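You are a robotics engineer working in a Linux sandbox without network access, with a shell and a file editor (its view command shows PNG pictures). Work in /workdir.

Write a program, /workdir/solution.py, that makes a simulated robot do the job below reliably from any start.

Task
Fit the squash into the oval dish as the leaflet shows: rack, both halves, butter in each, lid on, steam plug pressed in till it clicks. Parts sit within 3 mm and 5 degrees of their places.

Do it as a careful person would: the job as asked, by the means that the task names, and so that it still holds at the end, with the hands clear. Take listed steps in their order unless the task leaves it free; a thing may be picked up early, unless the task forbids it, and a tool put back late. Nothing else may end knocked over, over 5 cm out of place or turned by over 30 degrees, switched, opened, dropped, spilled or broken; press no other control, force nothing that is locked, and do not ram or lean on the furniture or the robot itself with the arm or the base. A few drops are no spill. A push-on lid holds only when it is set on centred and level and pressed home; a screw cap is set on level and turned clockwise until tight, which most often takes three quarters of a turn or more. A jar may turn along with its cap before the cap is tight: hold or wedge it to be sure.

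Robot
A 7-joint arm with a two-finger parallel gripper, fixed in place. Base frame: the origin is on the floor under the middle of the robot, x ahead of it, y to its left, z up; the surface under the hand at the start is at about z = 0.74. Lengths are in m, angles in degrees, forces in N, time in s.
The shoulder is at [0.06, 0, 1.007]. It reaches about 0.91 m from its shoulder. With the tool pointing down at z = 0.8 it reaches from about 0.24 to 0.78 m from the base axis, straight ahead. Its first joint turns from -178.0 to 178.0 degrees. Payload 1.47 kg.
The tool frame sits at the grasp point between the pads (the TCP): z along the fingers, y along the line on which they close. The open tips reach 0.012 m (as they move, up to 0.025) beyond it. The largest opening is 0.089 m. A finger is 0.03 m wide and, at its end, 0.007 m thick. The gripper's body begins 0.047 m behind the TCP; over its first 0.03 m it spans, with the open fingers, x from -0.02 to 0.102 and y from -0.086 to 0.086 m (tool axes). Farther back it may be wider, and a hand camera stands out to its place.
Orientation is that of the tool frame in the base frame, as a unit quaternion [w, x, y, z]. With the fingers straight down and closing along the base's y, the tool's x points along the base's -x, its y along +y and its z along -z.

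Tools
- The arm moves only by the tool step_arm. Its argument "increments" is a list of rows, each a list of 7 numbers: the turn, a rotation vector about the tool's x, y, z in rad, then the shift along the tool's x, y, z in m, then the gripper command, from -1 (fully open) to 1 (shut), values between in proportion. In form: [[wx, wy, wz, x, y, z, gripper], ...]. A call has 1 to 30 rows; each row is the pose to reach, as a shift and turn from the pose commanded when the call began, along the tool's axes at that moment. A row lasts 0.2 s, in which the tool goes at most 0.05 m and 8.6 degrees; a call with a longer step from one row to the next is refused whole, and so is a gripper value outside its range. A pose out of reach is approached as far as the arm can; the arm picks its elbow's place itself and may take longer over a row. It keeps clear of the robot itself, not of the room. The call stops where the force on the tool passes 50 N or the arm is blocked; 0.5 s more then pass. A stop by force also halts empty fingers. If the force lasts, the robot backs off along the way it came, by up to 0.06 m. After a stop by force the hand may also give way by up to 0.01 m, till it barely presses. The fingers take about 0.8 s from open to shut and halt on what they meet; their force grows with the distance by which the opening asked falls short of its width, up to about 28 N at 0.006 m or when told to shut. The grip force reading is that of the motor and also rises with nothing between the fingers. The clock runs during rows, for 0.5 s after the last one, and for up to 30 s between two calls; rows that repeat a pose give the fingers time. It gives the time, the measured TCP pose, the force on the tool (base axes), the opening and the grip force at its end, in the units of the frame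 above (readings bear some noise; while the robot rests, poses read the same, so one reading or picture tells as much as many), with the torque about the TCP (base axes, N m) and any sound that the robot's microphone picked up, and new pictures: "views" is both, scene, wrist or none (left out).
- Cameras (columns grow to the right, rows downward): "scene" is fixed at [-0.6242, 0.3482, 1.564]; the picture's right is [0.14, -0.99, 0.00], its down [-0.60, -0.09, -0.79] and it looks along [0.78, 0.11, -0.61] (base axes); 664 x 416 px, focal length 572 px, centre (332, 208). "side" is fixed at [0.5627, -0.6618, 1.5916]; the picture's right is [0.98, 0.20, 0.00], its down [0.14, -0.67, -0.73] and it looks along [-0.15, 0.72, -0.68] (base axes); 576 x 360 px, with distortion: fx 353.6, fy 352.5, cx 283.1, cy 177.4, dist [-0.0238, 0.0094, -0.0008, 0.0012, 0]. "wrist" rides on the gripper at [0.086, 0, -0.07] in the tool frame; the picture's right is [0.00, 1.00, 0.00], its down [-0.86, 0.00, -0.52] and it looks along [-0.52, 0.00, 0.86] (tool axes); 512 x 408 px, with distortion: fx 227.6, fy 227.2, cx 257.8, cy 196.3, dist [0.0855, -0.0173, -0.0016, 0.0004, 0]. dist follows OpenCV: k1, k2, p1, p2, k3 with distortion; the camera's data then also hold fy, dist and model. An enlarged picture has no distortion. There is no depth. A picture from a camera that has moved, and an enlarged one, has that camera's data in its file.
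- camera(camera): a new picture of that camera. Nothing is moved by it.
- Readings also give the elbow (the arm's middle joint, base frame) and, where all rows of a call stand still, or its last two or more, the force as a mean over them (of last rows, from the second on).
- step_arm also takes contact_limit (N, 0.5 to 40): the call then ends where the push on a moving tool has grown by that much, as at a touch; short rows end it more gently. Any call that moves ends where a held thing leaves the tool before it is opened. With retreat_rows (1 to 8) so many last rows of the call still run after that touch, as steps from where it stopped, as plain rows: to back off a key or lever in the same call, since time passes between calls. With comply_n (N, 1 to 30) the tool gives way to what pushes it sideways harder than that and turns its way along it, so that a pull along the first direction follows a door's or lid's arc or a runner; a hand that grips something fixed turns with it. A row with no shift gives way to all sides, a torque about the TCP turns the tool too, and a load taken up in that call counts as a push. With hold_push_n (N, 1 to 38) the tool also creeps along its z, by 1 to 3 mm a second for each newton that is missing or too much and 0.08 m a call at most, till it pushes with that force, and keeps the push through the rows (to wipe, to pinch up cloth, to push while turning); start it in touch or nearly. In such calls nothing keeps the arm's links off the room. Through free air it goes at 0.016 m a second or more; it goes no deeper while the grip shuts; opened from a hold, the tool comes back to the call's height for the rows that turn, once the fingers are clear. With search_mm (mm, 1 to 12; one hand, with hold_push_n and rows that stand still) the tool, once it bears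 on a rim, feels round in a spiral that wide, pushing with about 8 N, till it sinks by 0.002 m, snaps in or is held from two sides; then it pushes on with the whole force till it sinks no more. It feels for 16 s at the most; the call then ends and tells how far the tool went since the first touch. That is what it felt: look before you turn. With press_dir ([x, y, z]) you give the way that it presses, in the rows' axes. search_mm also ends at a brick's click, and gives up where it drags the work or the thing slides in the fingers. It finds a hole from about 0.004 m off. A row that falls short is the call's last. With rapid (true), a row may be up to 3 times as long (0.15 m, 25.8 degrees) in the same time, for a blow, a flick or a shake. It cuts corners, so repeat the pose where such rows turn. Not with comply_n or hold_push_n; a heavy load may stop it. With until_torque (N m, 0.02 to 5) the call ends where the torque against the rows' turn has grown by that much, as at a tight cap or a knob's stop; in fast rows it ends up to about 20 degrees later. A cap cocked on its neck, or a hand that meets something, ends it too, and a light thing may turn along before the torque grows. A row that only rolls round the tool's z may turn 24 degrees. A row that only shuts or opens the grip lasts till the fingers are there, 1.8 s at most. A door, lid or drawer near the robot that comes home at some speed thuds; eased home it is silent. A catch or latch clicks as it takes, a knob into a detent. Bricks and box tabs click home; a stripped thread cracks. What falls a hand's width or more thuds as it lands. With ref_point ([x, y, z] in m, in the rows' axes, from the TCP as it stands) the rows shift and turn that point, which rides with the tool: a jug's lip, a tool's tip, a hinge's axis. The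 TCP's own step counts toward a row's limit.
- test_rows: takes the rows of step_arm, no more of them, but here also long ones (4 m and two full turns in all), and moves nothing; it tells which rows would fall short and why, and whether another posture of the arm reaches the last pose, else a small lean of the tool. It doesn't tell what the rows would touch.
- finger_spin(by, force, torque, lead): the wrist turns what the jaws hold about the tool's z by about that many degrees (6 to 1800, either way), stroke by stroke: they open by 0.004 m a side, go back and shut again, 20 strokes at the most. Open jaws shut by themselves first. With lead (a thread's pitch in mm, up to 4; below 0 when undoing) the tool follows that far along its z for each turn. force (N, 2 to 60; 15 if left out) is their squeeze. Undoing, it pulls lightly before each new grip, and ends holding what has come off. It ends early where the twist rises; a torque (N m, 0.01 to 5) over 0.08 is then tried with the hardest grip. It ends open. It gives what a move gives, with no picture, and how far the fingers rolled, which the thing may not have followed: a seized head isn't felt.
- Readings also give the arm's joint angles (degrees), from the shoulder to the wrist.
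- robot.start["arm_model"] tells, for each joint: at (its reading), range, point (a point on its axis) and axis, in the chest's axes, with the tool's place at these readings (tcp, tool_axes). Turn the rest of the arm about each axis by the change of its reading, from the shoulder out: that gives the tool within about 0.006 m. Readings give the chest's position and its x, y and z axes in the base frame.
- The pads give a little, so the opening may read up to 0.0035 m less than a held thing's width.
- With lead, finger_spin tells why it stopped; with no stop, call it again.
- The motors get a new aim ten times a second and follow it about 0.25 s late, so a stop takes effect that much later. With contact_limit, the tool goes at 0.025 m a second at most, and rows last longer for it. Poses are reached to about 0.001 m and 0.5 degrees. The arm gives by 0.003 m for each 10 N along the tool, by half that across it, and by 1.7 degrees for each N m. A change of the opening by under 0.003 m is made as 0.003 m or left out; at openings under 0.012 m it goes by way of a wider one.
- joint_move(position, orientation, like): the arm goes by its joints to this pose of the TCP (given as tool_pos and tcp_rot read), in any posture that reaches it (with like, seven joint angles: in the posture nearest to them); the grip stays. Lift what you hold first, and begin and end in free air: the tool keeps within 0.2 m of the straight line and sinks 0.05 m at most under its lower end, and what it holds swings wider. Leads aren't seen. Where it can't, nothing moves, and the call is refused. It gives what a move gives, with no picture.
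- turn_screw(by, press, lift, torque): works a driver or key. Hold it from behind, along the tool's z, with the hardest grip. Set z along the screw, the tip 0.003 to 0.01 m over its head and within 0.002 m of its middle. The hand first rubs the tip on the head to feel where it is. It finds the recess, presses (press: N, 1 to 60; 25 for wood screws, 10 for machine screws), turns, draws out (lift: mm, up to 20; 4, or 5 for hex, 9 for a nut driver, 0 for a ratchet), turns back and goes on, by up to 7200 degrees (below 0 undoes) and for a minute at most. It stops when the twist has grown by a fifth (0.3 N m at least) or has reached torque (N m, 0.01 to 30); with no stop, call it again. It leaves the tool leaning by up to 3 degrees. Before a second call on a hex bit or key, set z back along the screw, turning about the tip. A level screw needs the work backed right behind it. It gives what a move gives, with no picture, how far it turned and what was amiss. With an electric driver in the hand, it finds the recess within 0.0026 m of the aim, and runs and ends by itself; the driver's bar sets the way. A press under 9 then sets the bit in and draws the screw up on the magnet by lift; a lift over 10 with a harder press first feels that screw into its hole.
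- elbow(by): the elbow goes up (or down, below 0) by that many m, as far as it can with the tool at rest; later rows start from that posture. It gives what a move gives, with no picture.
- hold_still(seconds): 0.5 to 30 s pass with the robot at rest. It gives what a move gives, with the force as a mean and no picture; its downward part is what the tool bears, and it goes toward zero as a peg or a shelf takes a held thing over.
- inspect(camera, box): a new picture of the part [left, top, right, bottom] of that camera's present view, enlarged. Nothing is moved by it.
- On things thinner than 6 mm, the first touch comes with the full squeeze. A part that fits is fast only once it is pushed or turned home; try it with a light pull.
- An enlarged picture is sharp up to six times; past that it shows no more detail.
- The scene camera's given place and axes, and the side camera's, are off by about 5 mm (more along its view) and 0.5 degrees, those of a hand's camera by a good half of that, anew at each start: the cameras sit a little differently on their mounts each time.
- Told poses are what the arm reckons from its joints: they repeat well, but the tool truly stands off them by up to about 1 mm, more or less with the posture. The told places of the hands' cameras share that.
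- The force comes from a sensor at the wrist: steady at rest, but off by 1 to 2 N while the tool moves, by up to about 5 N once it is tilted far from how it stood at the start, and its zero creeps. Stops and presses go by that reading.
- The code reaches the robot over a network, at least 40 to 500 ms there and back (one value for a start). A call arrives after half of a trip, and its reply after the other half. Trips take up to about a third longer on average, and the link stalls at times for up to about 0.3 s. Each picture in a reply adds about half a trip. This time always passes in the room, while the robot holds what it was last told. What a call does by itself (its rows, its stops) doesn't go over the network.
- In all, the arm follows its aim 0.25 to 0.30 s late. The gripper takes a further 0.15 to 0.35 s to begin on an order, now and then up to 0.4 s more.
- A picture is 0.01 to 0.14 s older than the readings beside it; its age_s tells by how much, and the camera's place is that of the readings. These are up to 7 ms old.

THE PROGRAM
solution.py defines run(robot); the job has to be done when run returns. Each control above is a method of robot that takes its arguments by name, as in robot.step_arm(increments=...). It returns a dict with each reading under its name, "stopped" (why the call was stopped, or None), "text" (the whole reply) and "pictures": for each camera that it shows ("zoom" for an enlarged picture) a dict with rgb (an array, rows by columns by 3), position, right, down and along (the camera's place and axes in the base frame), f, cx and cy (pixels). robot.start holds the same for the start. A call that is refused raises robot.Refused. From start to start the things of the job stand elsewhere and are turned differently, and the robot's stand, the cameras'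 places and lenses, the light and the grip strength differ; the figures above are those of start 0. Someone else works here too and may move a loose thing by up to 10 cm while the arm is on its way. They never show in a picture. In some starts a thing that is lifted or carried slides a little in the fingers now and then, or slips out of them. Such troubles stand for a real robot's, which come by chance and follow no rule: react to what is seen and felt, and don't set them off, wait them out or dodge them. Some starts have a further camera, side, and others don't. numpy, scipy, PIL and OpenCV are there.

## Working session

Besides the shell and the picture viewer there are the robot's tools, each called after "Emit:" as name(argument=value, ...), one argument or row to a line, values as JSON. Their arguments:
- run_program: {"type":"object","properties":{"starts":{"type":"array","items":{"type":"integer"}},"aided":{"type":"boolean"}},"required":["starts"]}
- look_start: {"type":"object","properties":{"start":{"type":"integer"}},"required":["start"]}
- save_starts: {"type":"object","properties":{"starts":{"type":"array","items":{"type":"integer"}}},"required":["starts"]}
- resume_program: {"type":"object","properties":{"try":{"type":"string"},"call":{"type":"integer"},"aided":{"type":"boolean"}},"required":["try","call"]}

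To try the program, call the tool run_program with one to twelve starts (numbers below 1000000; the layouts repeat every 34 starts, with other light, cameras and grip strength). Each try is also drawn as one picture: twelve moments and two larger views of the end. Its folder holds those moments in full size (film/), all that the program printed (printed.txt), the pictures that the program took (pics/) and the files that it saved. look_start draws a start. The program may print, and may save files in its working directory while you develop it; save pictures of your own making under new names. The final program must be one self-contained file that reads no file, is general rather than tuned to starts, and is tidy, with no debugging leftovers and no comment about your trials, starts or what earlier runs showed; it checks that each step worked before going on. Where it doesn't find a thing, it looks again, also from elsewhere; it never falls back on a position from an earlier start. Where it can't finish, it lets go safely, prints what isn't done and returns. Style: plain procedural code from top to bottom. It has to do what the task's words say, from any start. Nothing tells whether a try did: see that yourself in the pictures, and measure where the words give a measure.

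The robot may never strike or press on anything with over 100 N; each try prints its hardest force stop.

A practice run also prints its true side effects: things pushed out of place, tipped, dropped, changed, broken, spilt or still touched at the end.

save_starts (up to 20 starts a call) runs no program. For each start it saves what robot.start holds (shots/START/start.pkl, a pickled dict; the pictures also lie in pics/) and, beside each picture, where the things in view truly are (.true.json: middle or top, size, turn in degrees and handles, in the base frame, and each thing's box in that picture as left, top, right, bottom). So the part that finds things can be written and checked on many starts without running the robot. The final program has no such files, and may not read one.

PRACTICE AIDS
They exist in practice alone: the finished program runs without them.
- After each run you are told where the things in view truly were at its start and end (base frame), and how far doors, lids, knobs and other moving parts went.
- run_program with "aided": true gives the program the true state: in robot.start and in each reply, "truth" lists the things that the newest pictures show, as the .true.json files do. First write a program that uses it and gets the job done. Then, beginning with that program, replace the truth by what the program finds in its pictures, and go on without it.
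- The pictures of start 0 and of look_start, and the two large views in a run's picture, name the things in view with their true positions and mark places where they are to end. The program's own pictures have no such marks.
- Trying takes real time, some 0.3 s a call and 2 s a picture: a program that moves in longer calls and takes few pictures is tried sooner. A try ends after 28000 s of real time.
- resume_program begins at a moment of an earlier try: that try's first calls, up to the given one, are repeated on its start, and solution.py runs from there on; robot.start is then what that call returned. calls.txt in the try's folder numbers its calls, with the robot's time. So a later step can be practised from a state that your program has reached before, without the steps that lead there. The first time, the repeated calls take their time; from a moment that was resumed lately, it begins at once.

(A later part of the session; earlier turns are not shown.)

```bash
cd /workdir; cat src/s1_shapes.py
```

```text
"""Fit the squash into the oval dish: rack, both halves, butter in each, lid, steam plug.

Every part is found by matching its known shape in the hand camera's pictures. It is measured
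again between the open fingers, in the hand and after it is let go, and is handled anew where
it is not in its place. Poses are 4 x 4 matrices in the base frame; lengths are in m, angles
in degrees.
"""
import cv2
import numpy as np
from scipy.ndimage import gaussian_filter1d
from scipy.optimize import least_squares
from scipy.spatial.distance import cdist
from scipy.spatial.transform import Rotation

TABLE = 0.74
RIM = TABLE + 0.074
SHOULDER = np.array([0.06, 0.0, 1.007])
UP = np.array([0.0, 0.0, 1.0])
WIDE_OPEN = 0.089

# The parts in the leaflet's order, and where each belongs in the dish's frame.
RING_OFFSET = 0.062
PLACES = {"rack": (0, 0, 0.006),
          "half 1": (RING_OFFSET, 0, 0.018), "half 2": (-RING_OFFSET, 0, 0.018),
          "butter 1": (RING_OFFSET, 0, 0.038), "butter 2": (-RING_OFFSET, 0, 0.038),
          "lid": (0, 0, 0.067), "plug": (0, 0, 0.128)}
PLUG_DROP = 0.0065              # the plug is let go this high, with its stem in the hole
CLOSE, FAIR = 0.0018, 0.0027    # how near its place a part should be seen, and has to be
ATTEMPTS = 10

# Where the table is searched from: bearing off its middle, radius, distance and the hand's roll.
LOOKOUTS = [[(32, 0.58, 0.42, 0), (0, 0.58, 0.42, 0), (0, 0.76, 0.42, 0), (-32, 0.58, 0.42, 0)],
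            [(side, 0.36, 0.3, 0) for side in (-55, -20, 15, 50)],
            [(side, 0.72, 0.33, 0) for side in (60, 36, 12, -12, -36, -60)],
            [(side, 0.5, 0.36, roll) for roll in (60, -60) for side in (-roll / 2, 0, roll / 2)]]
# Views of the rack that calibrate the hand camera: shift aside, roll, lean and distance.
RACK_VIEWS = [(0, 70, 5, 0.2), (0.08, 0, 25, 0.22), (0, 0, 45, 0.17), (-0.08, 0, 25, 0.22),
              (0, -70, 5, 0.2), (0, 0, 5, 0.26)]


# ---------------------------------------------------------------- poses

def shift(x=0.0, y=0.0, z=0.0):
    pose = np.eye(4)
    pose[:3, 3] = x, y, z
    return pose


def turn(x=0.0, y=0.0, z=0.0):
    """The turn by a rotation vector."""
    pose = np.eye(4)
    pose[:3, :3] = cv2.Rodrigues(np.radians([x, y, z], dtype=float))[0]
    return pose


def turn_vector(pose):
    return Rotation.from_matrix(pose[:3, :3]).as_rotvec(degrees=True)


def moved_to(pose, point):
    return shift(*(point - pose[:3, 3])) @ pose


def nudged(pose, change):
    """The pose shifted by change[:3] and turned on the spot by change[3:], in base axes."""
    return moved_to(turn(*change[3:]) @ pose, pose[:3, 3] + change[:3])


def apply(pose, points):
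    return np.asarray(points) @ pose[:3, :3].T + pose[:3, 3]


def between(first, second):
    """The second pose in the frame of the first."""
    return np.linalg.solve(first, second)


def distance(first, second):
    return np.linalg.norm(first[:3, 3] - second[:3, 3])


def angle(first, second):
    return np.linalg.norm(turn_vector(between(first, second)))


def swing(start, end):
    """The rotation vector of the least turn from one unit direction to another."""
    axis = np.cross(start, end)
    length = np.linalg.norm(axis)
    return axis / max(length, 1e-9) * np.degrees(np.arctan2(length, start @ end))


def tilt(pose, axis=UP):
    return np.degrees(np.arccos(np.clip(pose[:3, 2] @ axis, -1, 1)))


def tipped_like(goal, pose):
    """The pose brought to the goal's place and z axis, without any spin about that axis."""
    return moved_to(turn(*swing(pose[:3, 2], goal[:3, 2])) @ pose, goal[:3, 3])


def wrap(degrees):
    return (degrees + 180) % 360 - 180


def bearing(point):
    return np.degrees(np.arctan2(point[1] - SHOULDER[1], point[0] - SHOULDER[0]))


def outward(point):
    return turn(z=bearing(point))[:3, 0]


def on_table(degrees, radius):
    return np.append(SHOULDER[:2] + radius * turn(z=degrees)[:2, 0], TABLE)


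def pointing_down(heading):
    """Fingers straight down, with the camera's side of the hand toward the heading."""
    return turn(z=heading) @ turn(x=180)


# ---------------------------------------------------------------- the parts

def oval(a, b, z, count=120, power=2.6):
    """Points round a superellipse that is given in mm."""
    around = np.arange(count) * 2 * np.pi / count
    x, y = np.cos(around), np.sin(around)
    scale = (abs(x) ** power + abs(y) ** power) ** (-1 / power)
    return np.column_stack([a * scale * x, b * scale * y, np.full(count, z)]) / 1000


def lathe(profile, count=60):
    """Points on a round body whose profile is given as (radius, height) in mm."""
    return np.vstack([oval(r, r, z, count, 2) for r, z in profile])


def lattice(xs, ys, zs):
    return np.stack(np.meshgrid(xs, ys, zs), -1).reshape(-1, 3)


def on_leaflet(across, up):
    """Points on the leaflet's sloping face; across runs from -1 to 1, up from 0 to 1."""
    return lattice(across, up, [0]) @ np.array([[0.21, 0, 0], [0, 0.193, 0.265], [0, 0, 0]])


BOWL = [(19, 0), (27.5, 5), (34, 10), (38.5, 15), (42, 20), (44.8, 25), (47, 30), (50, 40),
        (51.1, 48.5), (49.7, 50)]
HOLLOW = [(35, 49), (33, 40), (30, 30), (22, 21), (10, 20)]
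BUTTER = [(12.7, 0), (14, 1.3), (14, 16.7), (12.7, 18)]
KNOB = [(18, 48.5), (20, 50.5), (20, 58.5), (18, 60.5)]
NECK = [(12, 32.5), (12, 48.5)]
BEVEL = [(6.25, 59.3), (7.4, 60.5)]
STAND = [(20, 0), (20, 13), (19, 14)]
PLUG_HEAD = [(11, 0), (11, 13), (9, 15)]
PLUG_STEM = [(4.5, -12), (6, -10.5), (6, 0)]
RACK_HOLES = np.array([apply(shift(x, 0, 0.011) @ turn(z=around), [radius, 0, 0])
                       for x in (-RING_OFFSET, RING_OFFSET)
                       for radius, first, step in ((0.016, 0, 60), (0.047, 18, 36))
                       for around in range(first, 360, step)])

# A part's frame lies at the middle of its foot, the plug's under its head.
#   hulls: convex bodies whose outline is fitted     body: points that the hand keeps clear of
#   colour, shine: hue, saturation and value ranges  level: the height of its widest outline
#   size: half its length                            rests: the ways it can lie on a surface
PARTS = {
    "dish": dict(
        hulls=[oval(143, 91, 74)],
        body=np.vstack([oval(129 + z / 12 + wall, 77 + z / 12 + wall, z, 160)
                        for z in (14, 34, 54, 64, 74) for wall in (0, 8)]),
        level=0.074, size=0.143, round=False, rests=[shift()],
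        colour=[((-60, 300), (0, 0.19), (0.45, 1))]),
    "rack": dict(
        hulls=[np.vstack([oval(125.3, 73.3, 7), oval(125.3, 73.3, 11)])],
        body=np.vstack([oval(125, 73, 0), oval(125, 73, 11), oval(80, 40, 17),
                        lattice([-4, 4], [-15, -5, 5, 15], [30, 45, 60]) / 1000]),
        level=0.011, size=0.125, round=False, rests=[shift()],
        colour=[((80, 165), (0.14, 1), (0.06, 1))]),
    "half": dict(
        hulls=[lathe(BOWL)], body=lathe(BOWL[::2] + HOLLOW, 40),
        level=0.046, size=0.051, round=True, rests=[shift()],
        colour=[((27, 70), (0.36, 1), (0.16, 1))], shine=[((27, 70), (0.08, 1), (0.8, 1))]),
    "butter": dict(
        hulls=[lathe(BUTTER)], body=lathe(BUTTER, 16), level=0.009, size=0.015, round=True,
        rests=[shift(), shift(z=0.014) @ turn(y=-90)],
        colour=[((43, 85), (0.07, 0.46), (0.25, 1))],
        shine=[((-60, 300), (0, 0.1), (0.8, 1)), ((28, 60), (0.3, 0.68), (0.2, 1))]),
    "lid": dict(
        hulls=[lathe(KNOB), lathe(NECK)],
        body=np.vstack([oval(132, 80, 0), lathe(KNOB, 20)]
                       + [oval(143 * s, 91 * s, 10 + 24 * np.sqrt(1 - s * s), 80)
                          for s in (0.2, 0.4, 0.55, 0.7, 0.8, 0.9, 1)]),
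        level=0.055, size=0.021, round=False, rests=[shift()],
        colour=[((-60, 300), (0, 0.24), (0, 0.45)), ((140, 300), (0, 0.6), (0, 0.22))]),
    "plug": dict(
        hulls=[lathe(PLUG_HEAD), lathe(PLUG_STEM)], body=lathe(PLUG_HEAD + PLUG_STEM, 12),
        level=0.003, size=0.015, round=True,
        rests=[shift(z=0.011) @ turn(y=-90), shift(z=0.015) @ turn(y=180), shift()],
        colour=[((-25, 13), (0.42, 1), (0.08, 1))]),
    "stand": dict(
        hulls=[lathe(STAND)], body=lathe(STAND + [(10, 14)], 30),
        level=0.01, size=0.02, round=True, rests=[shift()],
        colour=[((15, 50), (0.25, 0.8), (0.2, 1))]),
    "leaflet": dict(
        body=on_leaflet(np.linspace(-1.03, 1.03, 36), np.linspace(0, 1.03, 28))),
}
TABLE_COLOUR = [((195, 230), (0.2, 0.75), (0.12, 1))]
PAPER_COLOUR = [((-60, 300), (0, 0.18), (0.12, 1))]


def kind(name):
    return name.split()[0]


def part(name):
    return PARTS[kind(name)]


def middle(name, pose):
    return apply(pose, UP * part(name)["level"])


def likest(name, goal, pose):
    """Of the poses that equal the goal by the part's symmetry, the nearest to the pose."""
    if part(name)["round"]:
        return tipped_like(goal, pose)
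    return min(goal, goal @ turn(z=180), key=lambda other: angle(other, pose))


def squared(name, pose):
    """A round part's pose spun about its axis: x up where it lies, x ahead where it stands."""
    if not part(name)["round"]:
        return pose
    x, y, _ = pose[2, :3] if 40 < tilt(pose) < 140 else pose[0, :3]
    return pose @ turn(z=np.degrees(np.arctan2(y, x)))


# ---------------------------------------------------------------- the hand and the arm

def tip_reach(gap):
    """How far the finger tips stand out beyond the TCP; they swing on 55 mm links."""
    return np.sqrt(0.055 ** 2 - (gap / 2 - 0.009) ** 2) - 0.0301


def hand_boxes(gap):
    """Low and high corners of boxes round half of the hand (y > 0), in the tool frame."""
    side, tip = gap / 2, tip_reach(gap)
    return np.array([
        [[-0.015, side, tip - 0.009], [0.015, side + 0.007, tip]],              # finger tip
        [[-0.016, side, tip - 0.045], [0.016, side + 0.012, tip - 0.009]],      # finger
        [[-0.016, side, tip - 0.075], [0.016, side + 0.022, tip - 0.043]],      # knuckle
        [[-0.008, side, -0.070], [0.008, side + 0.037, tip - 0.047]],           # link
        [[-0.008, side, -0.085], [0.008, 0.056 + 0.72 * side, tip - 0.057]],    # link's bend
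        [[-0.028, 0, -0.070], [0.028, 0.053, -0.045]],                          # palm
        [[-0.034, 0, -0.100], [0.034, 0.054, -0.070]],                          # body
        [[-0.045, 0, -0.300], [0.045, 0.055, -0.100]],                          # flange
        [[-0.060, 0, -0.124], [0, 0.016, -0.080]],                              # socket
        [[0, 0, -0.125], [0.107, 0.018, -0.062]]])                              # camera


def arm_pose(model, joints):
    """The tool's pose at these joint angles, and each joint's axis and a point on it."""
    link, axes, points = shift(z=SHOULDER[2]), [], []
    for axis, point, change in zip(np.array(model["axis"]), np.array(model["point"]),
                                   joints - np.array(model["at"])):
        axes.append(link[:3, :3] @ axis)
        points.append(apply(link, point))
        link = link @ shift(*point) @ turn(*(axis * change)) @ shift(*-point)
    tool = shift(*model["tcp"])
    tool[:3, :3] = np.transpose(model["tool_axes"])
    return link @ tool, np.array(axes), np.array(points)


def lean_and_roll(tool):
    """The tool's lean from straight down, and its roll away from having the camera outward."""
    lean = swing(-UP, tool[:3, 2])
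    upright = turn(*-lean) @ tool
    return lean, wrap(np.degrees(np.arctan2(upright[1, 0], upright[0, 0])) - bearing(tool[:3, 3]))


def arm_joints(model, tool, spare=0.003):
    """Elbow-up joint angles that reach the pose with some length to spare, or None."""
    tool = shift(*(spare * outward(tool[:3, 3]))) @ tool
    low, high = np.transpose(model["range"]) + [[10], [-10]]
    ease = np.array([1, 1, 0.1, 1, 1, 1, 1])
    joints = np.array([bearing(tool[:3, 3]), 10, 0, 100, 0, 70, -lean_and_roll(tool)[1]])
    for _ in range(30):
        now, axes, points = arm_pose(model, joints)
        miss = np.append(tool[:3, 3] - now[:3, 3],
                         0.3 * now[:3, :3] @ np.radians(turn_vector(between(now, tool))))
        if np.linalg.norm(miss) < 5e-4:
            return joints if abs(joints[2]) < 25 and abs(joints[6]) < 155 else None
        rates = np.hstack([np.cross(axes, now[:3, 3] - points), 0.3 * axes]).T
        step = np.degrees(ease * (rates.T @ np.linalg.solve(
            rates * ease @ rates.T + 1e-4 * np.eye(6), miss)))
        joints = np.clip(joints + step * min(1, 25 / abs(step).max()), low, high)
    return None
```

```bash
cd /workdir; cat src/s2_vision.py
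```

```text
# ---------------------------------------------------------------- pictures

def camera_pose(picture):
    pose = shift(*picture["position"])
    axes = np.column_stack([picture["right"], picture["down"], picture["along"]])
    pose[:3, :3] = Rotation.from_matrix(axes).as_matrix()
    return pose


def make_view(picture, correction):
    """A picture with its camera's corrected pose and a mask of what is hidden in it."""
    rgb = cv2.GaussianBlur(np.asarray(picture["rgb"], np.float32) / 255, (0, 0), 0.7)
    hsv = cv2.cvtColor(rgb, cv2.COLOR_RGB2HSV)
    hsv[..., 0] = (hsv[..., 0] + 60) % 360 - 60
    return dict(picture, rgb=rgb, hsv=hsv, pose=camera_pose(picture) @ correction,
                hidden=np.zeros(rgb.shape[:2], np.float32))


def project(view, points):
    """The pixels at which points show, and their depths."""
    local = (points - view["pose"][:3, 3]) @ view["pose"][:3, :3]
    depth = np.maximum(local[..., 2], 0.005)
    x, y = local[..., 0] / depth, local[..., 1] / depth
    k1, k2, p1, p2, _ = view.get("dist", np.zeros(5))
    r2 = np.minimum(x * x + y * y, 3)
    radial = 1 + k1 * r2 + k2 * r2 * r2 + 2 * p1 * y + 2 * p2 * x
    column = view["cx"] - 0.5 + view["f"] * (x * radial + p2 * r2)
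    row = view["cy"] - 0.5 + view.get("fy", view["f"]) * (y * radial + p1 * r2)
    return np.stack([column, row], -1), depth


def sample(image, pixels, outside=0.0):
    """An image's values at an array (rows, columns, 2) of pixels."""
    return cv2.remap(image, np.clip(pixels, -9, 9999).astype(np.float32), None, cv2.INTER_LINEAR,
                     borderValue=outside)


def coloured(view, colour):
    mask = np.zeros(view["hidden"].shape, np.float32)
    for ranges in colour:
        low, high = np.transpose(ranges)
        mask[cv2.inRange(view["hsv"], low - 1e-3, high + 1e-3) > 0] = 1
    return mask


def hide(view, points):
    """Mark the pixels that a convex body covers as hidden."""
    hull = cv2.convexHull(np.int32(np.clip(project(view, points)[0], -9999, 9999)))
    cv2.fillConvexPoly(view["hidden"], hull, 1)
    cv2.polylines(view["hidden"], [hull], True, 1, int(view["f"] / 60) + 1)


def hide_hand(view, tool, gap):
    for box in hand_boxes(gap)[:7]:
        for side in (-1, 1):
            hide(view, apply(tool, lattice(*box.T) * [1, side, 1]))


def evidence(view, colour):
    """1 where the picture has the colour, -1 where it has not and 0 where it is hidden."""
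    return (2 * coloured(view, colour) - 1) * (1 - view["hidden"])


def plane_pixels(view, frame, cells, cell):
    """The pixels of a square grid in the frame's x-y plane, so many cells to each side."""
    steps = np.arange(-cells, cells + 1) * cell
    pixels = project(view, apply(frame, lattice(steps, steps, [0])))[0]
    return pixels.reshape(len(steps), len(steps), 2)


# ---------------------------------------------------------------- finding parts in pictures

# How far a part may be from where it is expected: three shifts and three turns.
RESTING = [0.02, 0.02, 0.0001, 0.05, 0.05, 20]
LOOSE = [0.02, 0.02, 0.01, 4, 4, 20]
GRIPPED = [0.001, 0.001, 0.0001, 0.3, 0.3, 2]
HELD = {"rack": [0.001, 0.0005, 0.002, 0.5, 2, 1], "half": [0.0007, 0.0004, 0.0007, 4, 2.5, 2],
        "butter": [0.0007, 0.0005, 0.002, 0.5, 1, 1], "lid": [0.001, 0.0005, 0.002, 0.5, 1.5, 1],
        "plug": [0.0015, 0.0005, 0.0015, 0.5, 4, 1]}
FITS, FITS_WELL = 0.55, 0.9     # shares of an outline that lie on edges
STANDS_OUT = 1.9                # how much the lid's true turn, or its hole, has to stand out


def footprint(name, lie, cell):
    """A template of the part from above: positive within its outline, negative round it."""
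    cells = int(1.5 * part(name)["size"] / cell) + 2
    inside = np.zeros((2 * cells + 1, 2 * cells + 1), np.float32)
    for hull in part(name)["hulls"]:
        flat = ((hull - UP * part(name)["level"]) @ lie[:2, :3].T) / cell * 0.97 + cells
        cv2.fillConvexPoly(inside, cv2.convexHull(np.int32(np.round(flat * 16))), 1, shift=4)
    band = cv2.dilate(inside, cv2.getStructuringElement(cv2.MORPH_ELLIPSE, (9, 9))) - inside
    return (inside / inside.sum() - band / band.sum()) / 2


def guesses(view, name, near, radius):
    """Rough poses at which the part's colour has its footprint, on a level through near."""
    shape = part(name)
    cell = min(shape["size"] / 9, 0.006)
    cells = int((radius + 1.5 * shape["size"]) / cell)
    seen = evidence(view, shape["colour"])
    found = []
    for rest in shape["rests"]:
        plane = shift(*near) @ shift(z=middle(name, rest)[2])
        above = sample(seen, plane_pixels(view, plane, cells, cell))
        if 10 < tilt(rest) < 170:
            lies = [turn(z=yaw) @ rest for yaw in range(0, 360, 20)]
        elif name in ("dish", "rack"):
            lies = [turn(z=yaw) for yaw in range(0, 180, 10)]
        else:
            lies = [rest]
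        scores = np.array([cv2.filter2D(above, -1, footprint(name, lie, cell),
                                        borderType=cv2.BORDER_CONSTANT) for lie in lies])
        best = scores.max(0)
        for _ in range(4):
            _, score, _, (column, row) = cv2.minMaxLoc(best)
            if score < 0.42:
                break
            point = apply(plane, [(column - cells) * cell, (row - cells) * cell, 0])
            lie = lies[scores[:, row, column].argmax()]
            found.append(moved_to(lie, point - middle(name, lie)))
            cv2.circle(best, (column, row), int(1.3 * shape["size"] / cell), 0, -1)
    return found


def outline(view, name, pose, count=100):
    """Points of the part (in its frame) that make its outline, and their normals in the picture."""
    hulls = part(name)["hulls"]
    pixels = [project(view, apply(pose, hull))[0].astype(np.float32) for hull in hulls]
    points, normals = [], []
    for hull, own in zip(hulls, pixels):
        order = cv2.convexHull(own, returnPoints=False)[:, 0]
        order = np.append(order, order[0])
        sides = np.diff(own[order], axis=0)
        lengths = np.linalg.norm(sides, axis=1) + 1e-6
        place = np.interp((np.arange(count) + 0.5) / count * lengths.sum(),
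                          np.append(0, lengths.cumsum()), np.arange(len(order)))
        side, share = place.astype(int), (place % 1)[:, None]
        on_hull = hull[order[side]] * (1 - share) + hull[order[side + 1]] * share
        free = np.ones(count, bool)
        for other in pixels:
            if other is not own:
                cover = cv2.convexHull(other)
                free &= [cv2.pointPolygonTest(cover, tuple(pixel), True) < -1
                         for pixel in project(view, apply(pose, on_hull))[0]]
        points.append(on_hull[free])
        normals.append((sides[side, ::-1] * [1, -1] / lengths[side, None])[free])
    return np.vstack(points), np.vstack(normals)


def match_edges(view, mask, name, pose, span):
    """Look up to span to either side of the outline for the edge where the part's colour ends."""
    points, normals = outline(view, name, pose)
    pixels, depth = project(view, apply(pose, points))
    width = int(np.clip(span * view["f"] / np.median(depth), 2, 120))
    offsets = np.arange(-width - 4, width + 5)
    lines = pixels[:, None] + offsets[:, None] * normals[:, None]
    slope = np.linalg.norm(gaussian_filter1d(sample(view["rgb"], lines), 0.9, 1, order=1), axis=2)
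    own = gaussian_filter1d(sample(mask, lines), 1.0, 1)
    hidden = gaussian_filter1d(sample(view["hidden"], lines, 1), 1.0, 1) > 0.03
    inner, outer = np.roll(own, 3, 1), np.roll(own, -3, 1)
    score = np.sqrt(slope) * (0.15 + inner * (1.2 - outer)) * np.exp(-0.5 * (offsets / width) ** 2)
    peak = (slope >= np.roll(slope, 1, 1)) & (slope >= np.roll(slope, -1, 1)) & (slope > 0.008)
    score *= peak & ~hidden & (abs(offsets) <= width)
    visible = ~hidden[:, width + 4]
    rows = np.flatnonzero(visible & (score.max(1) > 0.025))
    best = score[rows].argmax(1)
    before, at, after = (slope[rows, best + step] for step in (-1, 0, 1))
    offset = offsets[best] + 0.5 * (after - before) / (2 * at - before - after + 1e-9)
    worth = np.where(inner[rows, best] > 0.4, 1, 0.6) / max(visible.sum(), 0.3 * len(points))
    return dict(view=view, points=points[rows], normals=normals[rows], worth=worth,
                pixels=pixels[rows] + offset[:, None] * normals[rows])


def edge_misses(edges, pose):
    """How far the matched edges lie from the outline at this pose, in m at the part."""
    pixels, depth = project(edges["view"], apply(pose, edges["points"]))
    return ((pixels - edges["pixels"]) * edges["normals"]).sum(1) * depth / edges["view"]["f"]


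def fit(views, name, start, span, doubt, pivot=None):
    """Fit the part's outline to the pictures; gives the pose and the least share that fits.

    The edges may be up to span off. The doubt tells how far the part may have shifted along
    and turned about the pivot's axes; without a pivot these are the base's, at the part.
    """
    masks = [coloured(view, part(name)["colour"] + part(name).get("shine", [])) for view in views]
    grain = max(0.4 * distance(view["pose"], start) / view["f"] for view in views)
    grain = max(grain, 0.0003 if len(views) == 1 else 0.0005)
    if pivot is None:
        pivot = shift(*middle(name, start))
    riding = between(pivot, start)

    def posed(change):
        return pivot @ nudged(shift(), change * doubt) @ riding

    def misses(change):
        return np.concatenate([edge_misses(edges, posed(change)) for edges in matches])

    change = np.zeros(6)
    for width in (span, span, span / 2, span / 4, 3 * grain):
        matches = [match_edges(view, mask, name, posed(change), max(width, 3 * grain))
                   for view, mask in zip(views, masks)]
        if min(len(edges["points"]) for edges in matches) < 12:
            return start, 0.0
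        for _ in range(4):
            miss = misses(change)
            rates = np.column_stack([misses(change + step) - miss for step in np.eye(6) / 1000])
            rates *= 1000
            weight = 0.2 / grain ** 2 / (1 + (miss / max(width / 2, 1.5 * grain)) ** 2) ** 2
            weight *= min(1, (3 * grain / width) ** 2)
            change -= np.linalg.solve(rates.T * weight @ rates + np.eye(6),
                                      rates.T * weight @ miss + change)
    pose = posed(change)
    share = min((abs(edge_misses(edges, pose)) < 2.5 * grain) @ edges["worth"] for edges in matches)
    if name not in ("dish", "rack"):
        pose = tipped_like(pose, start)
    return pose, share


def fit_glass(view, pose):
    """Turn the lid about its knob until its rim and flange lie on lines in the picture.

    Gives the pose and how much that turn stands out from the other turns.
    """
    yaws = np.arange(-90, 90, 0.5)
    score = np.zeros(len(yaws))
    grey = view["rgb"].mean(2)
    for a, b, z in ((142, 90, 8), (129, 77, 0)):
        bands = np.array([oval(a + out, b + out, z, 240) for out in np.arange(-2.4, 2.5, 0.8)])
        for index, yaw in enumerate(yaws):
            pixels = project(view, apply(pose @ turn(z=yaw), bands))[0]
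            shown = sample(view["hidden"], pixels, 1).max(0) == 0
            steps = np.clip(np.diff(sample(grey, pixels), axis=0), -0.02, 0.02) * shown
            lines = abs(gaussian_filter1d(steps, 5, 1, mode="wrap"))
            score[index] += lines.mean(0).sum() / max(shown.sum(), 60)
    score = gaussian_filter1d(score, 1.5, mode="wrap")
    return pose @ turn(z=yaws[score.argmax()]), score.max() / (np.median(score) + 1e-9)


def fit_hole(view, lid):
    """Shift the lid until the bevel of its knob's hole lies on lines in the picture.

    Gives the pose and how much that shift stands out from the other shifts.
    """
    def ring(radius, height):
        points = apply(lid, lathe([(radius, height)]))
        return sample(grey, project(view, points + offsets[:, None])[0])

    grey = view["rgb"].mean(2)
    steps = np.linspace(-0.004, 0.004, 41)
    offsets = lattice(steps, steps, [0])
    score = sum(np.sqrt(abs(ring(r + 0.25, z) - ring(r - 0.25, z))).mean(1) for r, z in BEVEL)
    return shift(*offsets[score.argmax()]) @ lid, score.max() / (np.median(score) + 1e-9)


def fit_held(view, name, expected, tool):
    """Fit a held part, also as slid or swung in the fingers; gives the pose and its share."""
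    pivot = tool @ shift(0, -0.3 * between(tool, expected)[1, 3], 0.02)
    doubt = HELD[kind(name)]
    results = [fit([view], name, expected, 0.001, doubt, pivot)]
    for far in (0, 1, -1, 2, -2, 3.5, -3.5, 5, -5):
        if results[0][1] > 0.7:
            break
        for change in far * np.diag(doubt)[[0, 2, 3, 4] if far else [0]]:
            start = pivot @ nudged(shift(), change) @ between(pivot, expected)
            results.append(fit([view], name, start, 0.003, doubt, pivot))
    return max(results, key=lambda result: result[1] - 0.005 * angle(result[0], expected)
               - 10 * distance(result[0], expected))


def sightings(view, name, near, radius):
    """The poses within radius of near at which the picture shows the part, each with its share."""
    span = min(0.4 * part(name)["size"], 0.015)
    found = []
    for guess in guesses(view, name, near, radius):
        pose, share = fit([view], name, guess, span, LOOSE)
        if share > FITS and name == "lid":
            pose, contrast = fit_glass(view, pose)
            share *= contrast > STANDS_OUT
        if share > FITS and TABLE - 0.04 < pose[2, 3] < near[2] + 0.06:
            found.append((pose, share))
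    return found


def match_holes(view, rack):
    """Those of the rack's holes that show as dark spots: their places on it and their pixels."""
    cell, cells = 0.0004, 300
    plate = rack @ shift(z=RACK_HOLES[0, 2])
    pixels = plane_pixels(view, plate, cells, cell)
    green = np.uint8(255 * sample(view["rgb"][..., 1] * (1 - view["hidden"]), pixels))
    dark = np.uint8(green < 0.6 * cv2.medianBlur(green, 41))
    _, _, boxes, middles = cv2.connectedComponentsWithStats(dark)
    holes, spots = [], []
    for (_, _, width, height, area), spot in zip(boxes, (middles - cells) * cell):
        away = np.linalg.norm(RACK_HOLES[:, :2] - spot, axis=1)
        if (18e-6 < area * cell ** 2 < 42e-6 and max(width, height) * cell < 0.0085
                and away.min() < 0.003):
            holes.append(RACK_HOLES[away.argmin()])
            spots.append(np.append(spot, 0))
    return np.reshape(holes, (-1, 3)), project(view, apply(plate, np.reshape(spots, (-1, 3))))[0]


def fit_mount(shots, rack):
    """The correction of the hand camera's pose with which all views of the rack's holes agree.

    Gives the correction, the rack's pose and the typical miss in pixels.
    """
    def poses(values):
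        x, y, yaw = values[6:]
        return (nudged(shift(), values[:6] * [0.003, 0.003, 0.005, 0.3, 0.3, 0.3]),
                nudged(rack, np.array([0.01 * x, 0.01 * y, 0, 0, 0, 2 * yaw])))

    def misses(values):
        correction, pose = poses(values)
        return np.concatenate([0.7 * values] + [
            (project(dict(view, pose=camera_pose(view) @ correction), apply(pose, holes))[0]
             - spots).ravel() for view, holes, spots in shots])

    result = least_squares(misses, np.zeros(9), loss="soft_l1")
    return *poses(result.x), np.median(abs(result.fun[9:]))


def fit_leaflet(views, places, ahead):
    """The leaflet's pose: it stands behind the dish, with the table top before and beside it."""
    def scores(pose, shifts):
        shown = sum(sample(seen, project(view, apply(pose, points) + shifts[:, None])[0]) @ weights
                    for view, seen in zip(views, maps))
        behind = (pose[:3, 3] + shifts) @ pose[:3, 1] > (dish @ pose[:3, 1]).max() - 0.02
        return np.where(behind, shown, -np.inf)

    face = np.vstack([on_leaflet(np.linspace(-0.95, 0.95, 10), [0.03, 0.12]),
                      on_leaflet([-0.95, -0.5, 0, 0.5, 0.95], [0.25, 0.4, 0.6, 0.9])])
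    beside = np.vstack([lattice(np.linspace(-0.2, 0.2, 10), [-0.008, -0.03], [0]),
                        on_leaflet([-1.15, -1.05, 1.05, 1.15], [0.02, 0.08, 0.15, 0.25, 0.4])])
    points = np.vstack([face, beside])
    weights = np.append(np.full(len(face), -1 / len(face)), np.full(len(beside), 1 / len(beside)))
    dish = apply(places["dish"], part("dish")["body"])
    maps = []
    for view in views:
        view = dict(view, hidden=view["hidden"].copy())
        for name, pose in places.items():
            hide(view, apply(pose, part(name)["body"]))
        maps.append(evidence(view, TABLE_COLOUR) - evidence(view, PAPER_COLOUR))
    best = shift(*on_table(ahead, 0.8)) @ turn(z=ahead - 90)
    for cells, cell, yaws in ((16, 0.02, range(-36, 37, 6)), (6, 0.004, range(-6, 7))):
        steps = np.arange(-cells, cells + 1) * cell
        shifts = lattice(steps, steps, [0])
        table = np.array([scores(best @ turn(z=yaw), shifts) for yaw in yaws])
        yaw, place = np.unravel_index(table.argmax(), table.shape)
        best = shift(*shifts[place]) @ best @ turn(z=yaws[yaw])
    return best
```

```bash
cd /workdir; cat src/s3_motion.py
```

```text
# ---------------------------------------------------------------- room for the hand

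def obstacles(job, but=()):
    """Points on all the things whose places are known."""
    return np.vstack([UP * TABLE] + [apply(pose, part(name)["body"])
                                     for name, pose in job["places"].items() if name not in but])


def clearance(tool, gap, points):
    """The least distance between the hand and the points."""
    local = apply(np.linalg.inv(tool), points)
    local[:, 1] = abs(local[:, 1])
    return min(np.linalg.norm(local - np.clip(local, *box), axis=1).min()
               for box in hand_boxes(gap))


def hand_points(tool, gap):
    """Points along the long edges of the hand's boxes."""
    points = np.vstack([lattice(*box.T[:2], np.linspace(*box.T[2], 2 + int(np.ptp(box.T[2]) / 0.04)))
                        for box in hand_boxes(gap)])
    return apply(tool, np.vstack([points, points * [1, -1, 1]]))


def awkwardness(job, tool, gap, points):
    """How cramped the pose is for the hand and the arm; infinite where it can't be had."""
    if hand_points(tool, gap)[:, 2].min() < TABLE + 0.001:
        return np.inf
    room = min(clearance(shift(z=height) @ tool, gap, points) for height in (0.003, 0.03))
    joints = arm_joints(job["model"], tool, 0.008) if room > 0.002 else None
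    if joints is None:
        return np.inf
    wrist = arm_pose(job["model"], joints)[2][5:, None]
    room = min(room, np.linalg.norm(points - wrist, axis=2).min() - 0.085)
    bends = np.append((joints[4:] - [0, 65, 0]) / [120, 90, 90],
                      [35, 25] / np.maximum(joints[[3, 5]], 8))
    return 0.015 / room + bends @ bends if room > 0.002 else np.inf


def raised(job, tool, room=0.016):
    """The pose lifted until the hand and its load pass over the dish and anything higher nearby."""
    own = hand_points(tool, min(job["gap"], job["opening"]))
    if job["held"]:
        own = np.vstack([own, apply(tool @ job["in hand"], part(job["held"])["body"])])
    lift = max(0, RIM + room - own[:, 2].min())
    high = obstacles(job, but=("leaflet", job["held"]))
    high = high[high[:, 2] > RIM + 0.003]
    if len(high):
        aside = np.maximum(cdist(own[:, :2], high[:, :2]) - 0.035, 0)
        lift = max(lift, (high[:, 2] - aside + room - own[:, 2:]).max())
    return shift(z=lift) @ tool


# ---------------------------------------------------------------- moving

def take_readings(job, reply):
    w, x, y, z = reply["tcp_rot"]
    tool = shift(*reply["tool_pos"])
    tool[:3, :3] = Rotation.from_quat([x, y, z, w]).as_matrix()
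    job.update(tool=tool, gap=reply["finger_gap"], force=np.array(reply["force"]),
               joints=reply["joint angles"])
    job["heard"] += str(reply.get("heard") or "")


def follow(job, poses, **limits):
    """Send the tool through the poses; False where it was stopped or fell short."""
    for first in range(0, len(poses), 24):
        batch = poses[first:first + 24]
        steps = [between(job["tool"], pose) for pose in batch]
        rows = [[*np.radians(turn_vector(step)), *step[:3, 3], 1 - 2 * job["opening"] / WIDE_OPEN]
                for step in steps]
        reply = job["robot"].step_arm(increments=np.array(rows).tolist(), views="none", **limits)
        take_readings(job, reply)
        if (reply["stopped"] or distance(job["tool"], batch[-1]) > 0.008
                or angle(job["tool"], batch[-1]) > 2):
            return False
    return True


def line(start, end, step):
    """Poses along a straight line; the hand rolls the way that its last joint allows."""
    ends = []
    for tool in (start, end):
        lean, roll = lean_and_roll(tool)
        ends.append(np.array([*tool[:3, 3], *lean, bearing(tool[:3, 3]) + roll]))
    turning = np.linalg.norm(ends[1][3:6] - ends[0][3:6]) + abs(ends[1][6] - ends[0][6])
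    count = int(max(distance(start, end) / step, turning / 6)) + 1
    return [shift(*values[:3]) @ turn(*values[3:6]) @ pointing_down(values[6])
            for values in np.linspace(*ends, count + 1)[1:]]


def slide(job, tool, step=0.005, limit=5):
    """Go straight to the pose, gently; False at a touch."""
    return follow(job, line(job["tool"], tool, step) + [tool], contact_limit=limit)


def rise(job):
    above = raised(job, job["tool"])
    return distance(above, job["tool"]) < 0.002 or follow(job, line(job["tool"], above, 0.012))


def move_joints(job, tool):
    """Go to the pose by the joints and end with the elbow up; False where the arm can't."""
    joints = arm_joints(job["model"], tool)
    if joints is None:
        return False
    x, y, z, w = Rotation.from_matrix(tool[:3, :3]).as_quat().tolist()
    try:
        take_readings(job, job["robot"].joint_move(
            position=tool[:3, 3].tolist(), orientation=[w, x, y, z], like=joints.tolist()))
    except job["robot"].Refused:
        return False
    return True


def unwind(job):
    """Straight moves let the elbow and the wrist drift; bring them back, well above the parts."""
    above = raised(job, job["tool"], 0.06)
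    joints = arm_joints(job["model"], above)
    if joints is None or tilt(above, -UP) > 50:
        return
    allowed = np.clip(155 - abs(job["joints"][6]), 10, 60 if job["held"] else 30)
    if abs(job["joints"] - joints)[::2].max() > allowed:
        follow(job, line(job["tool"], above, 0.012))
        if not move_joints(job, above) and not job["held"]:
            take_posture(job)


def travel(job, tool):
    """Go up, then over everything to the pose, or to the lowest free place above it."""
    end = raised(job, tool)
    if distance(end, job["tool"]) < 0.003 and angle(end, job["tool"]) < 1:
        return True
    for _ in range(12):
        if not rise(job):
            break
        unwind(job)
        path = [raised(job, pose) for pose in line(job["tool"], end, 0.025)]
        if len(path) <= 14:
            return follow(job, path + [end])
        if not follow(job, path[:10]):
            break
    return False


def set_opening(job, opening):
    if opening != job["opening"]:
        job["opening"] = opening
        follow(job, [job["tool"]] * 3)


def take_posture(job):
    """Rise over the leaflet, then bring the elbow up and the camera to the hand's far side."""
    follow(job, line(job["tool"], shift(z=max(0, 1.1 - job["tool"][2, 3])) @ job["tool"], 0.025))
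    tool = shift(*on_table(job["ahead"], 0.42)) @ shift(z=0.36) @ pointing_down(job["ahead"])
    if not move_joints(job, tool):
        follow(job, line(job["tool"], tool, 0.025))


# ---------------------------------------------------------------- looking

def look(job, at=None):
    """A view from the hand camera; where points are given, it is enlarged round them."""
    lens = dict(job["lens"], pose=job["tool"] @ job["camera"] @ job["correction"])
    box = None
    if at is not None:
        pixels = project(lens, at)[0]
        half = np.maximum(0.5 * np.ptp(pixels, axis=0) + 16, [50, 40])
        centre = (pixels.min(0) + pixels.max(0)) / 2
        box = np.clip([centre - half, centre + half], 0, lens["rgb"].shape[1::-1]).astype(int)
    if box is None or min(box[1] - box[0]) < 50 or max(box[1] - box[0]) > 300:
        picture = job["robot"].camera(camera="wrist")["pictures"]["wrist"]
    else:
        picture = job["robot"].inspect(camera="wrist", box=box.ravel().tolist())["pictures"]["zoom"]
    view = make_view(picture, job["correction"])
    hide_hand(view, job["tool"], job["gap"])
    return view


def look_at(job, name, pose):
    return look(job, apply(pose, np.vstack(part(name)["hulls"])))


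def go_to_see(job, point, away, roll=0, lean=25):
    """Bring the open hand's camera over the point, or as nearly over it as the arm can."""
    sight = job["camera"][:3, 3] + away * turn(y=-25)[:3, 2]
    points = obstacles(job)
    for leaning in sorted(range(-25, 66, 10), key=lambda other: abs(other - lean)):
        tool = raised(job, shift(*point) @ turn(z=bearing(point)) @ turn(y=-leaning)
                      @ pointing_down(roll) @ shift(*-sight))
        if awkwardness(job, tool, WIDE_OPEN, points) < 4:
            rise(job)
            set_opening(job, WIDE_OPEN)
            return travel(job, tool)
    return False


def place_for(job, name):
    """Where the part belongs; butter goes toward the middle of its half, the plug with the lid."""
    places = job["places"]
    goal = places["dish"] @ shift(*PLACES[name])
    if kind(name) == "butter":
        half = places.get(name.replace("butter", "half"), goal)
        goal[:2, 3] += np.clip((half - goal)[:2, 3] / 2, -0.0015, 0.0015)
    elif name == "plug":
        goal[:2, 3] = places.get("lid", goal)[:2, 3]
    return goal


def in_dish(job, pose):
    x, y, _ = between(job["places"].get("dish", shift()), pose)[:3, 3]
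    return bool(np.hypot(x / 0.14, y / 0.09) < 1)


def rested(job, name, pose, eye):
    """The poses at rest, on the table, the saucer or in the dish, that look like this from eye."""
    rest = min(part(name)["rests"], key=lambda other: abs(tilt(other) - tilt(pose)))
    axis = pose[:3, 2] * [1, 1, 0] if 10 < tilt(rest) < 170 else rest[:3, 2]
    level = turn(*swing(pose[:3, 2], axis / np.linalg.norm(axis))) @ pose
    floors = [0, 0.004] if kind(name) == "butter" else [0]
    if name in PLACES and in_dish(job, pose):
        floors = [PLACES[name][2]]
    sight = middle(name, pose) - eye
    scales = [(TABLE + floor + middle(name, rest)[2] - eye[2]) / sight[2] for floor in floors]
    return [shift(*(eye + scale * sight - middle(name, level))) @ level
            for scale in scales if abs(scale - 1) < 0.12]


def measure(job, views, name, start, span):
    """Fit the part freely and as at rest, which is preferred; gives the pose and its share."""
    eye = views[0]["pose"]
    free, free_share = fit(views, name, start, span, LOOSE)
    settled = rested(job, name, free, eye[:3, 3])
    results = [fit(views, name, resting, 0.002, RESTING)
               for resting in settled + rested(job, name, start, eye[:3, 3])]
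    depth_doubt = 0.003 + 0.0008 * distance(eye, free) / part(name)["size"]
    results += [(resting, free_share - 0.15) for resting in settled
                if len(views) == 1 and distance(resting, free) < depth_doubt
                and angle(resting, free) < 3]
    pose, share = max(results, default=(free, free_share),
                      key=lambda result: result[1] - 5 * abs(result[0] - free)[2, 3])
    if share > free_share - 0.25:
        return pose, max(share, free_share)
    return free, free_share


def notice(job, sights, name, radius):
    """Note the part's place if it shows in a view, within radius of the point looked at there."""
    found = []
    for view, point in sights:
        view = dict(view, hidden=view["hidden"].copy())
        if "leaflet" in job["places"]:
            hide(view, apply(job["places"]["leaflet"], on_leaflet([-1, 1], [0.04, 1])))
        for floor in [0, PLACES[name][2]] if name in job["handled"] else [0]:
            near = np.append(point[:2], TABLE + floor)
            found += [(view, *sighting) for sighting in sightings(view, name, near, radius)]
    taken = [pose for other, pose in job["places"].items()
             if other != name and (kind(other) == kind(name) or name == "stand")]
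    found.sort(key=lambda sighting: distance(sighting[0]["pose"], sighting[1]) - sighting[2])
    for view, pose, _ in found:
        pose = measure(job, [view], name, pose, 0.003)[0]
        if all(np.linalg.norm((pose - other)[:2, 3]) > 1.5 * part(name)["size"] for other in taken):
            job["places"][name] = pose
            job["first seen"].setdefault(name, pose)
            return True
    return False


def survey(job, names):
    """Look over the table from more and more places until these parts are found."""
    places = job["places"]
    for lookouts in LOOKOUTS:
        sights = []
        for side, radius, away, roll in lookouts:
            point = on_table(job["ahead"] + side, radius)
            if go_to_see(job, point, away, roll):
                sights.append((look(job), point))
        for name in [name for name in names if name not in places]:
            if name != "leaflet":
                notice(job, sights, name, 0.33)
            elif "dish" in places:
                places[name] = fit_leaflet([view for view, _ in sights], places, job["ahead"])
        if all(name in places for name in names if name != "stand"):
            return True
    return False


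def glance(job, name):
    """Measure the part from above where it was last; gives the view, its pose and its share."""
    last = job["places"][name]
    point = middle(name, last)
    go_to_see(job, point, 0.26)
    view = look_at(job, name, last)
    results = [measure(job, [view], name, last, 0.005)]
    if results[0][1] < FITS_WELL:
        starts = guesses(view, name, point - UP * part(name)["level"], 0.01)
        starts += [shift(*aside) @ last for aside in lathe([(8, 0)], 6)]
        results += [measure(job, [view], name, start, 0.005) for start in starts]
    return view, *max(results, key=lambda result: result[1] - 5 * distance(result[0], last))


def locate(job, name):
    """Measure the part, and search for it if it is gone; gives the view of it, or None."""
    places = job["places"]
    for _ in range(4):
        if name not in places and not survey(job, [name]):
            return None
        view, pose, share = glance(job, name)
        if share > FITS and name == "lid" and not in_dish(job, pose):
            pose, contrast = fit_glass(look(job), pose)
            share *= contrast > STANDS_OUT
        if share > FITS:
            places[name] = pose
            return view
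        if not notice(job, [(look(job), middle(name, places[name]))], name, 0.2):
            del places[name]
    return None


def calibrate(job):
    """Find how the hand camera really sits, from views of the rack's holes."""
    shots = []
    for count, (aside, roll, lean, away) in enumerate(RACK_VIEWS * 3, 1):
        last = job["places"]["rack"]
        point = middle("rack", last)
        if not go_to_see(job, point + aside * np.cross(UP, outward(point)), away, roll, lean):
            continue
        view = look(job)
        if not notice(job, [(view, point)], "rack", 0.13):
            if locate(job, "rack") is None:
                return False
            shots = []
            continue
        rack = job["places"]["rack"] = likest("rack", job["places"]["rack"], last)
        if distance(rack, last) > 0.02:
            shots = []
        holes, spots = match_holes(view, fit([view], "rack", rack, 0.003, LOOSE)[0])
        if len(holes) >= 10:
            shots = shots[1 - len(RACK_VIEWS):] + [(view, holes, spots)]
        if count >= len(RACK_VIEWS) and len(shots) >= 4:
            correction, rack, miss = fit_mount(shots, tipped_like(shift(*rack[:2, 3], TABLE), rack))
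            if miss < 0.4:
                job["correction"], job["places"]["rack"] = correction, rack
                return True
    return False
```

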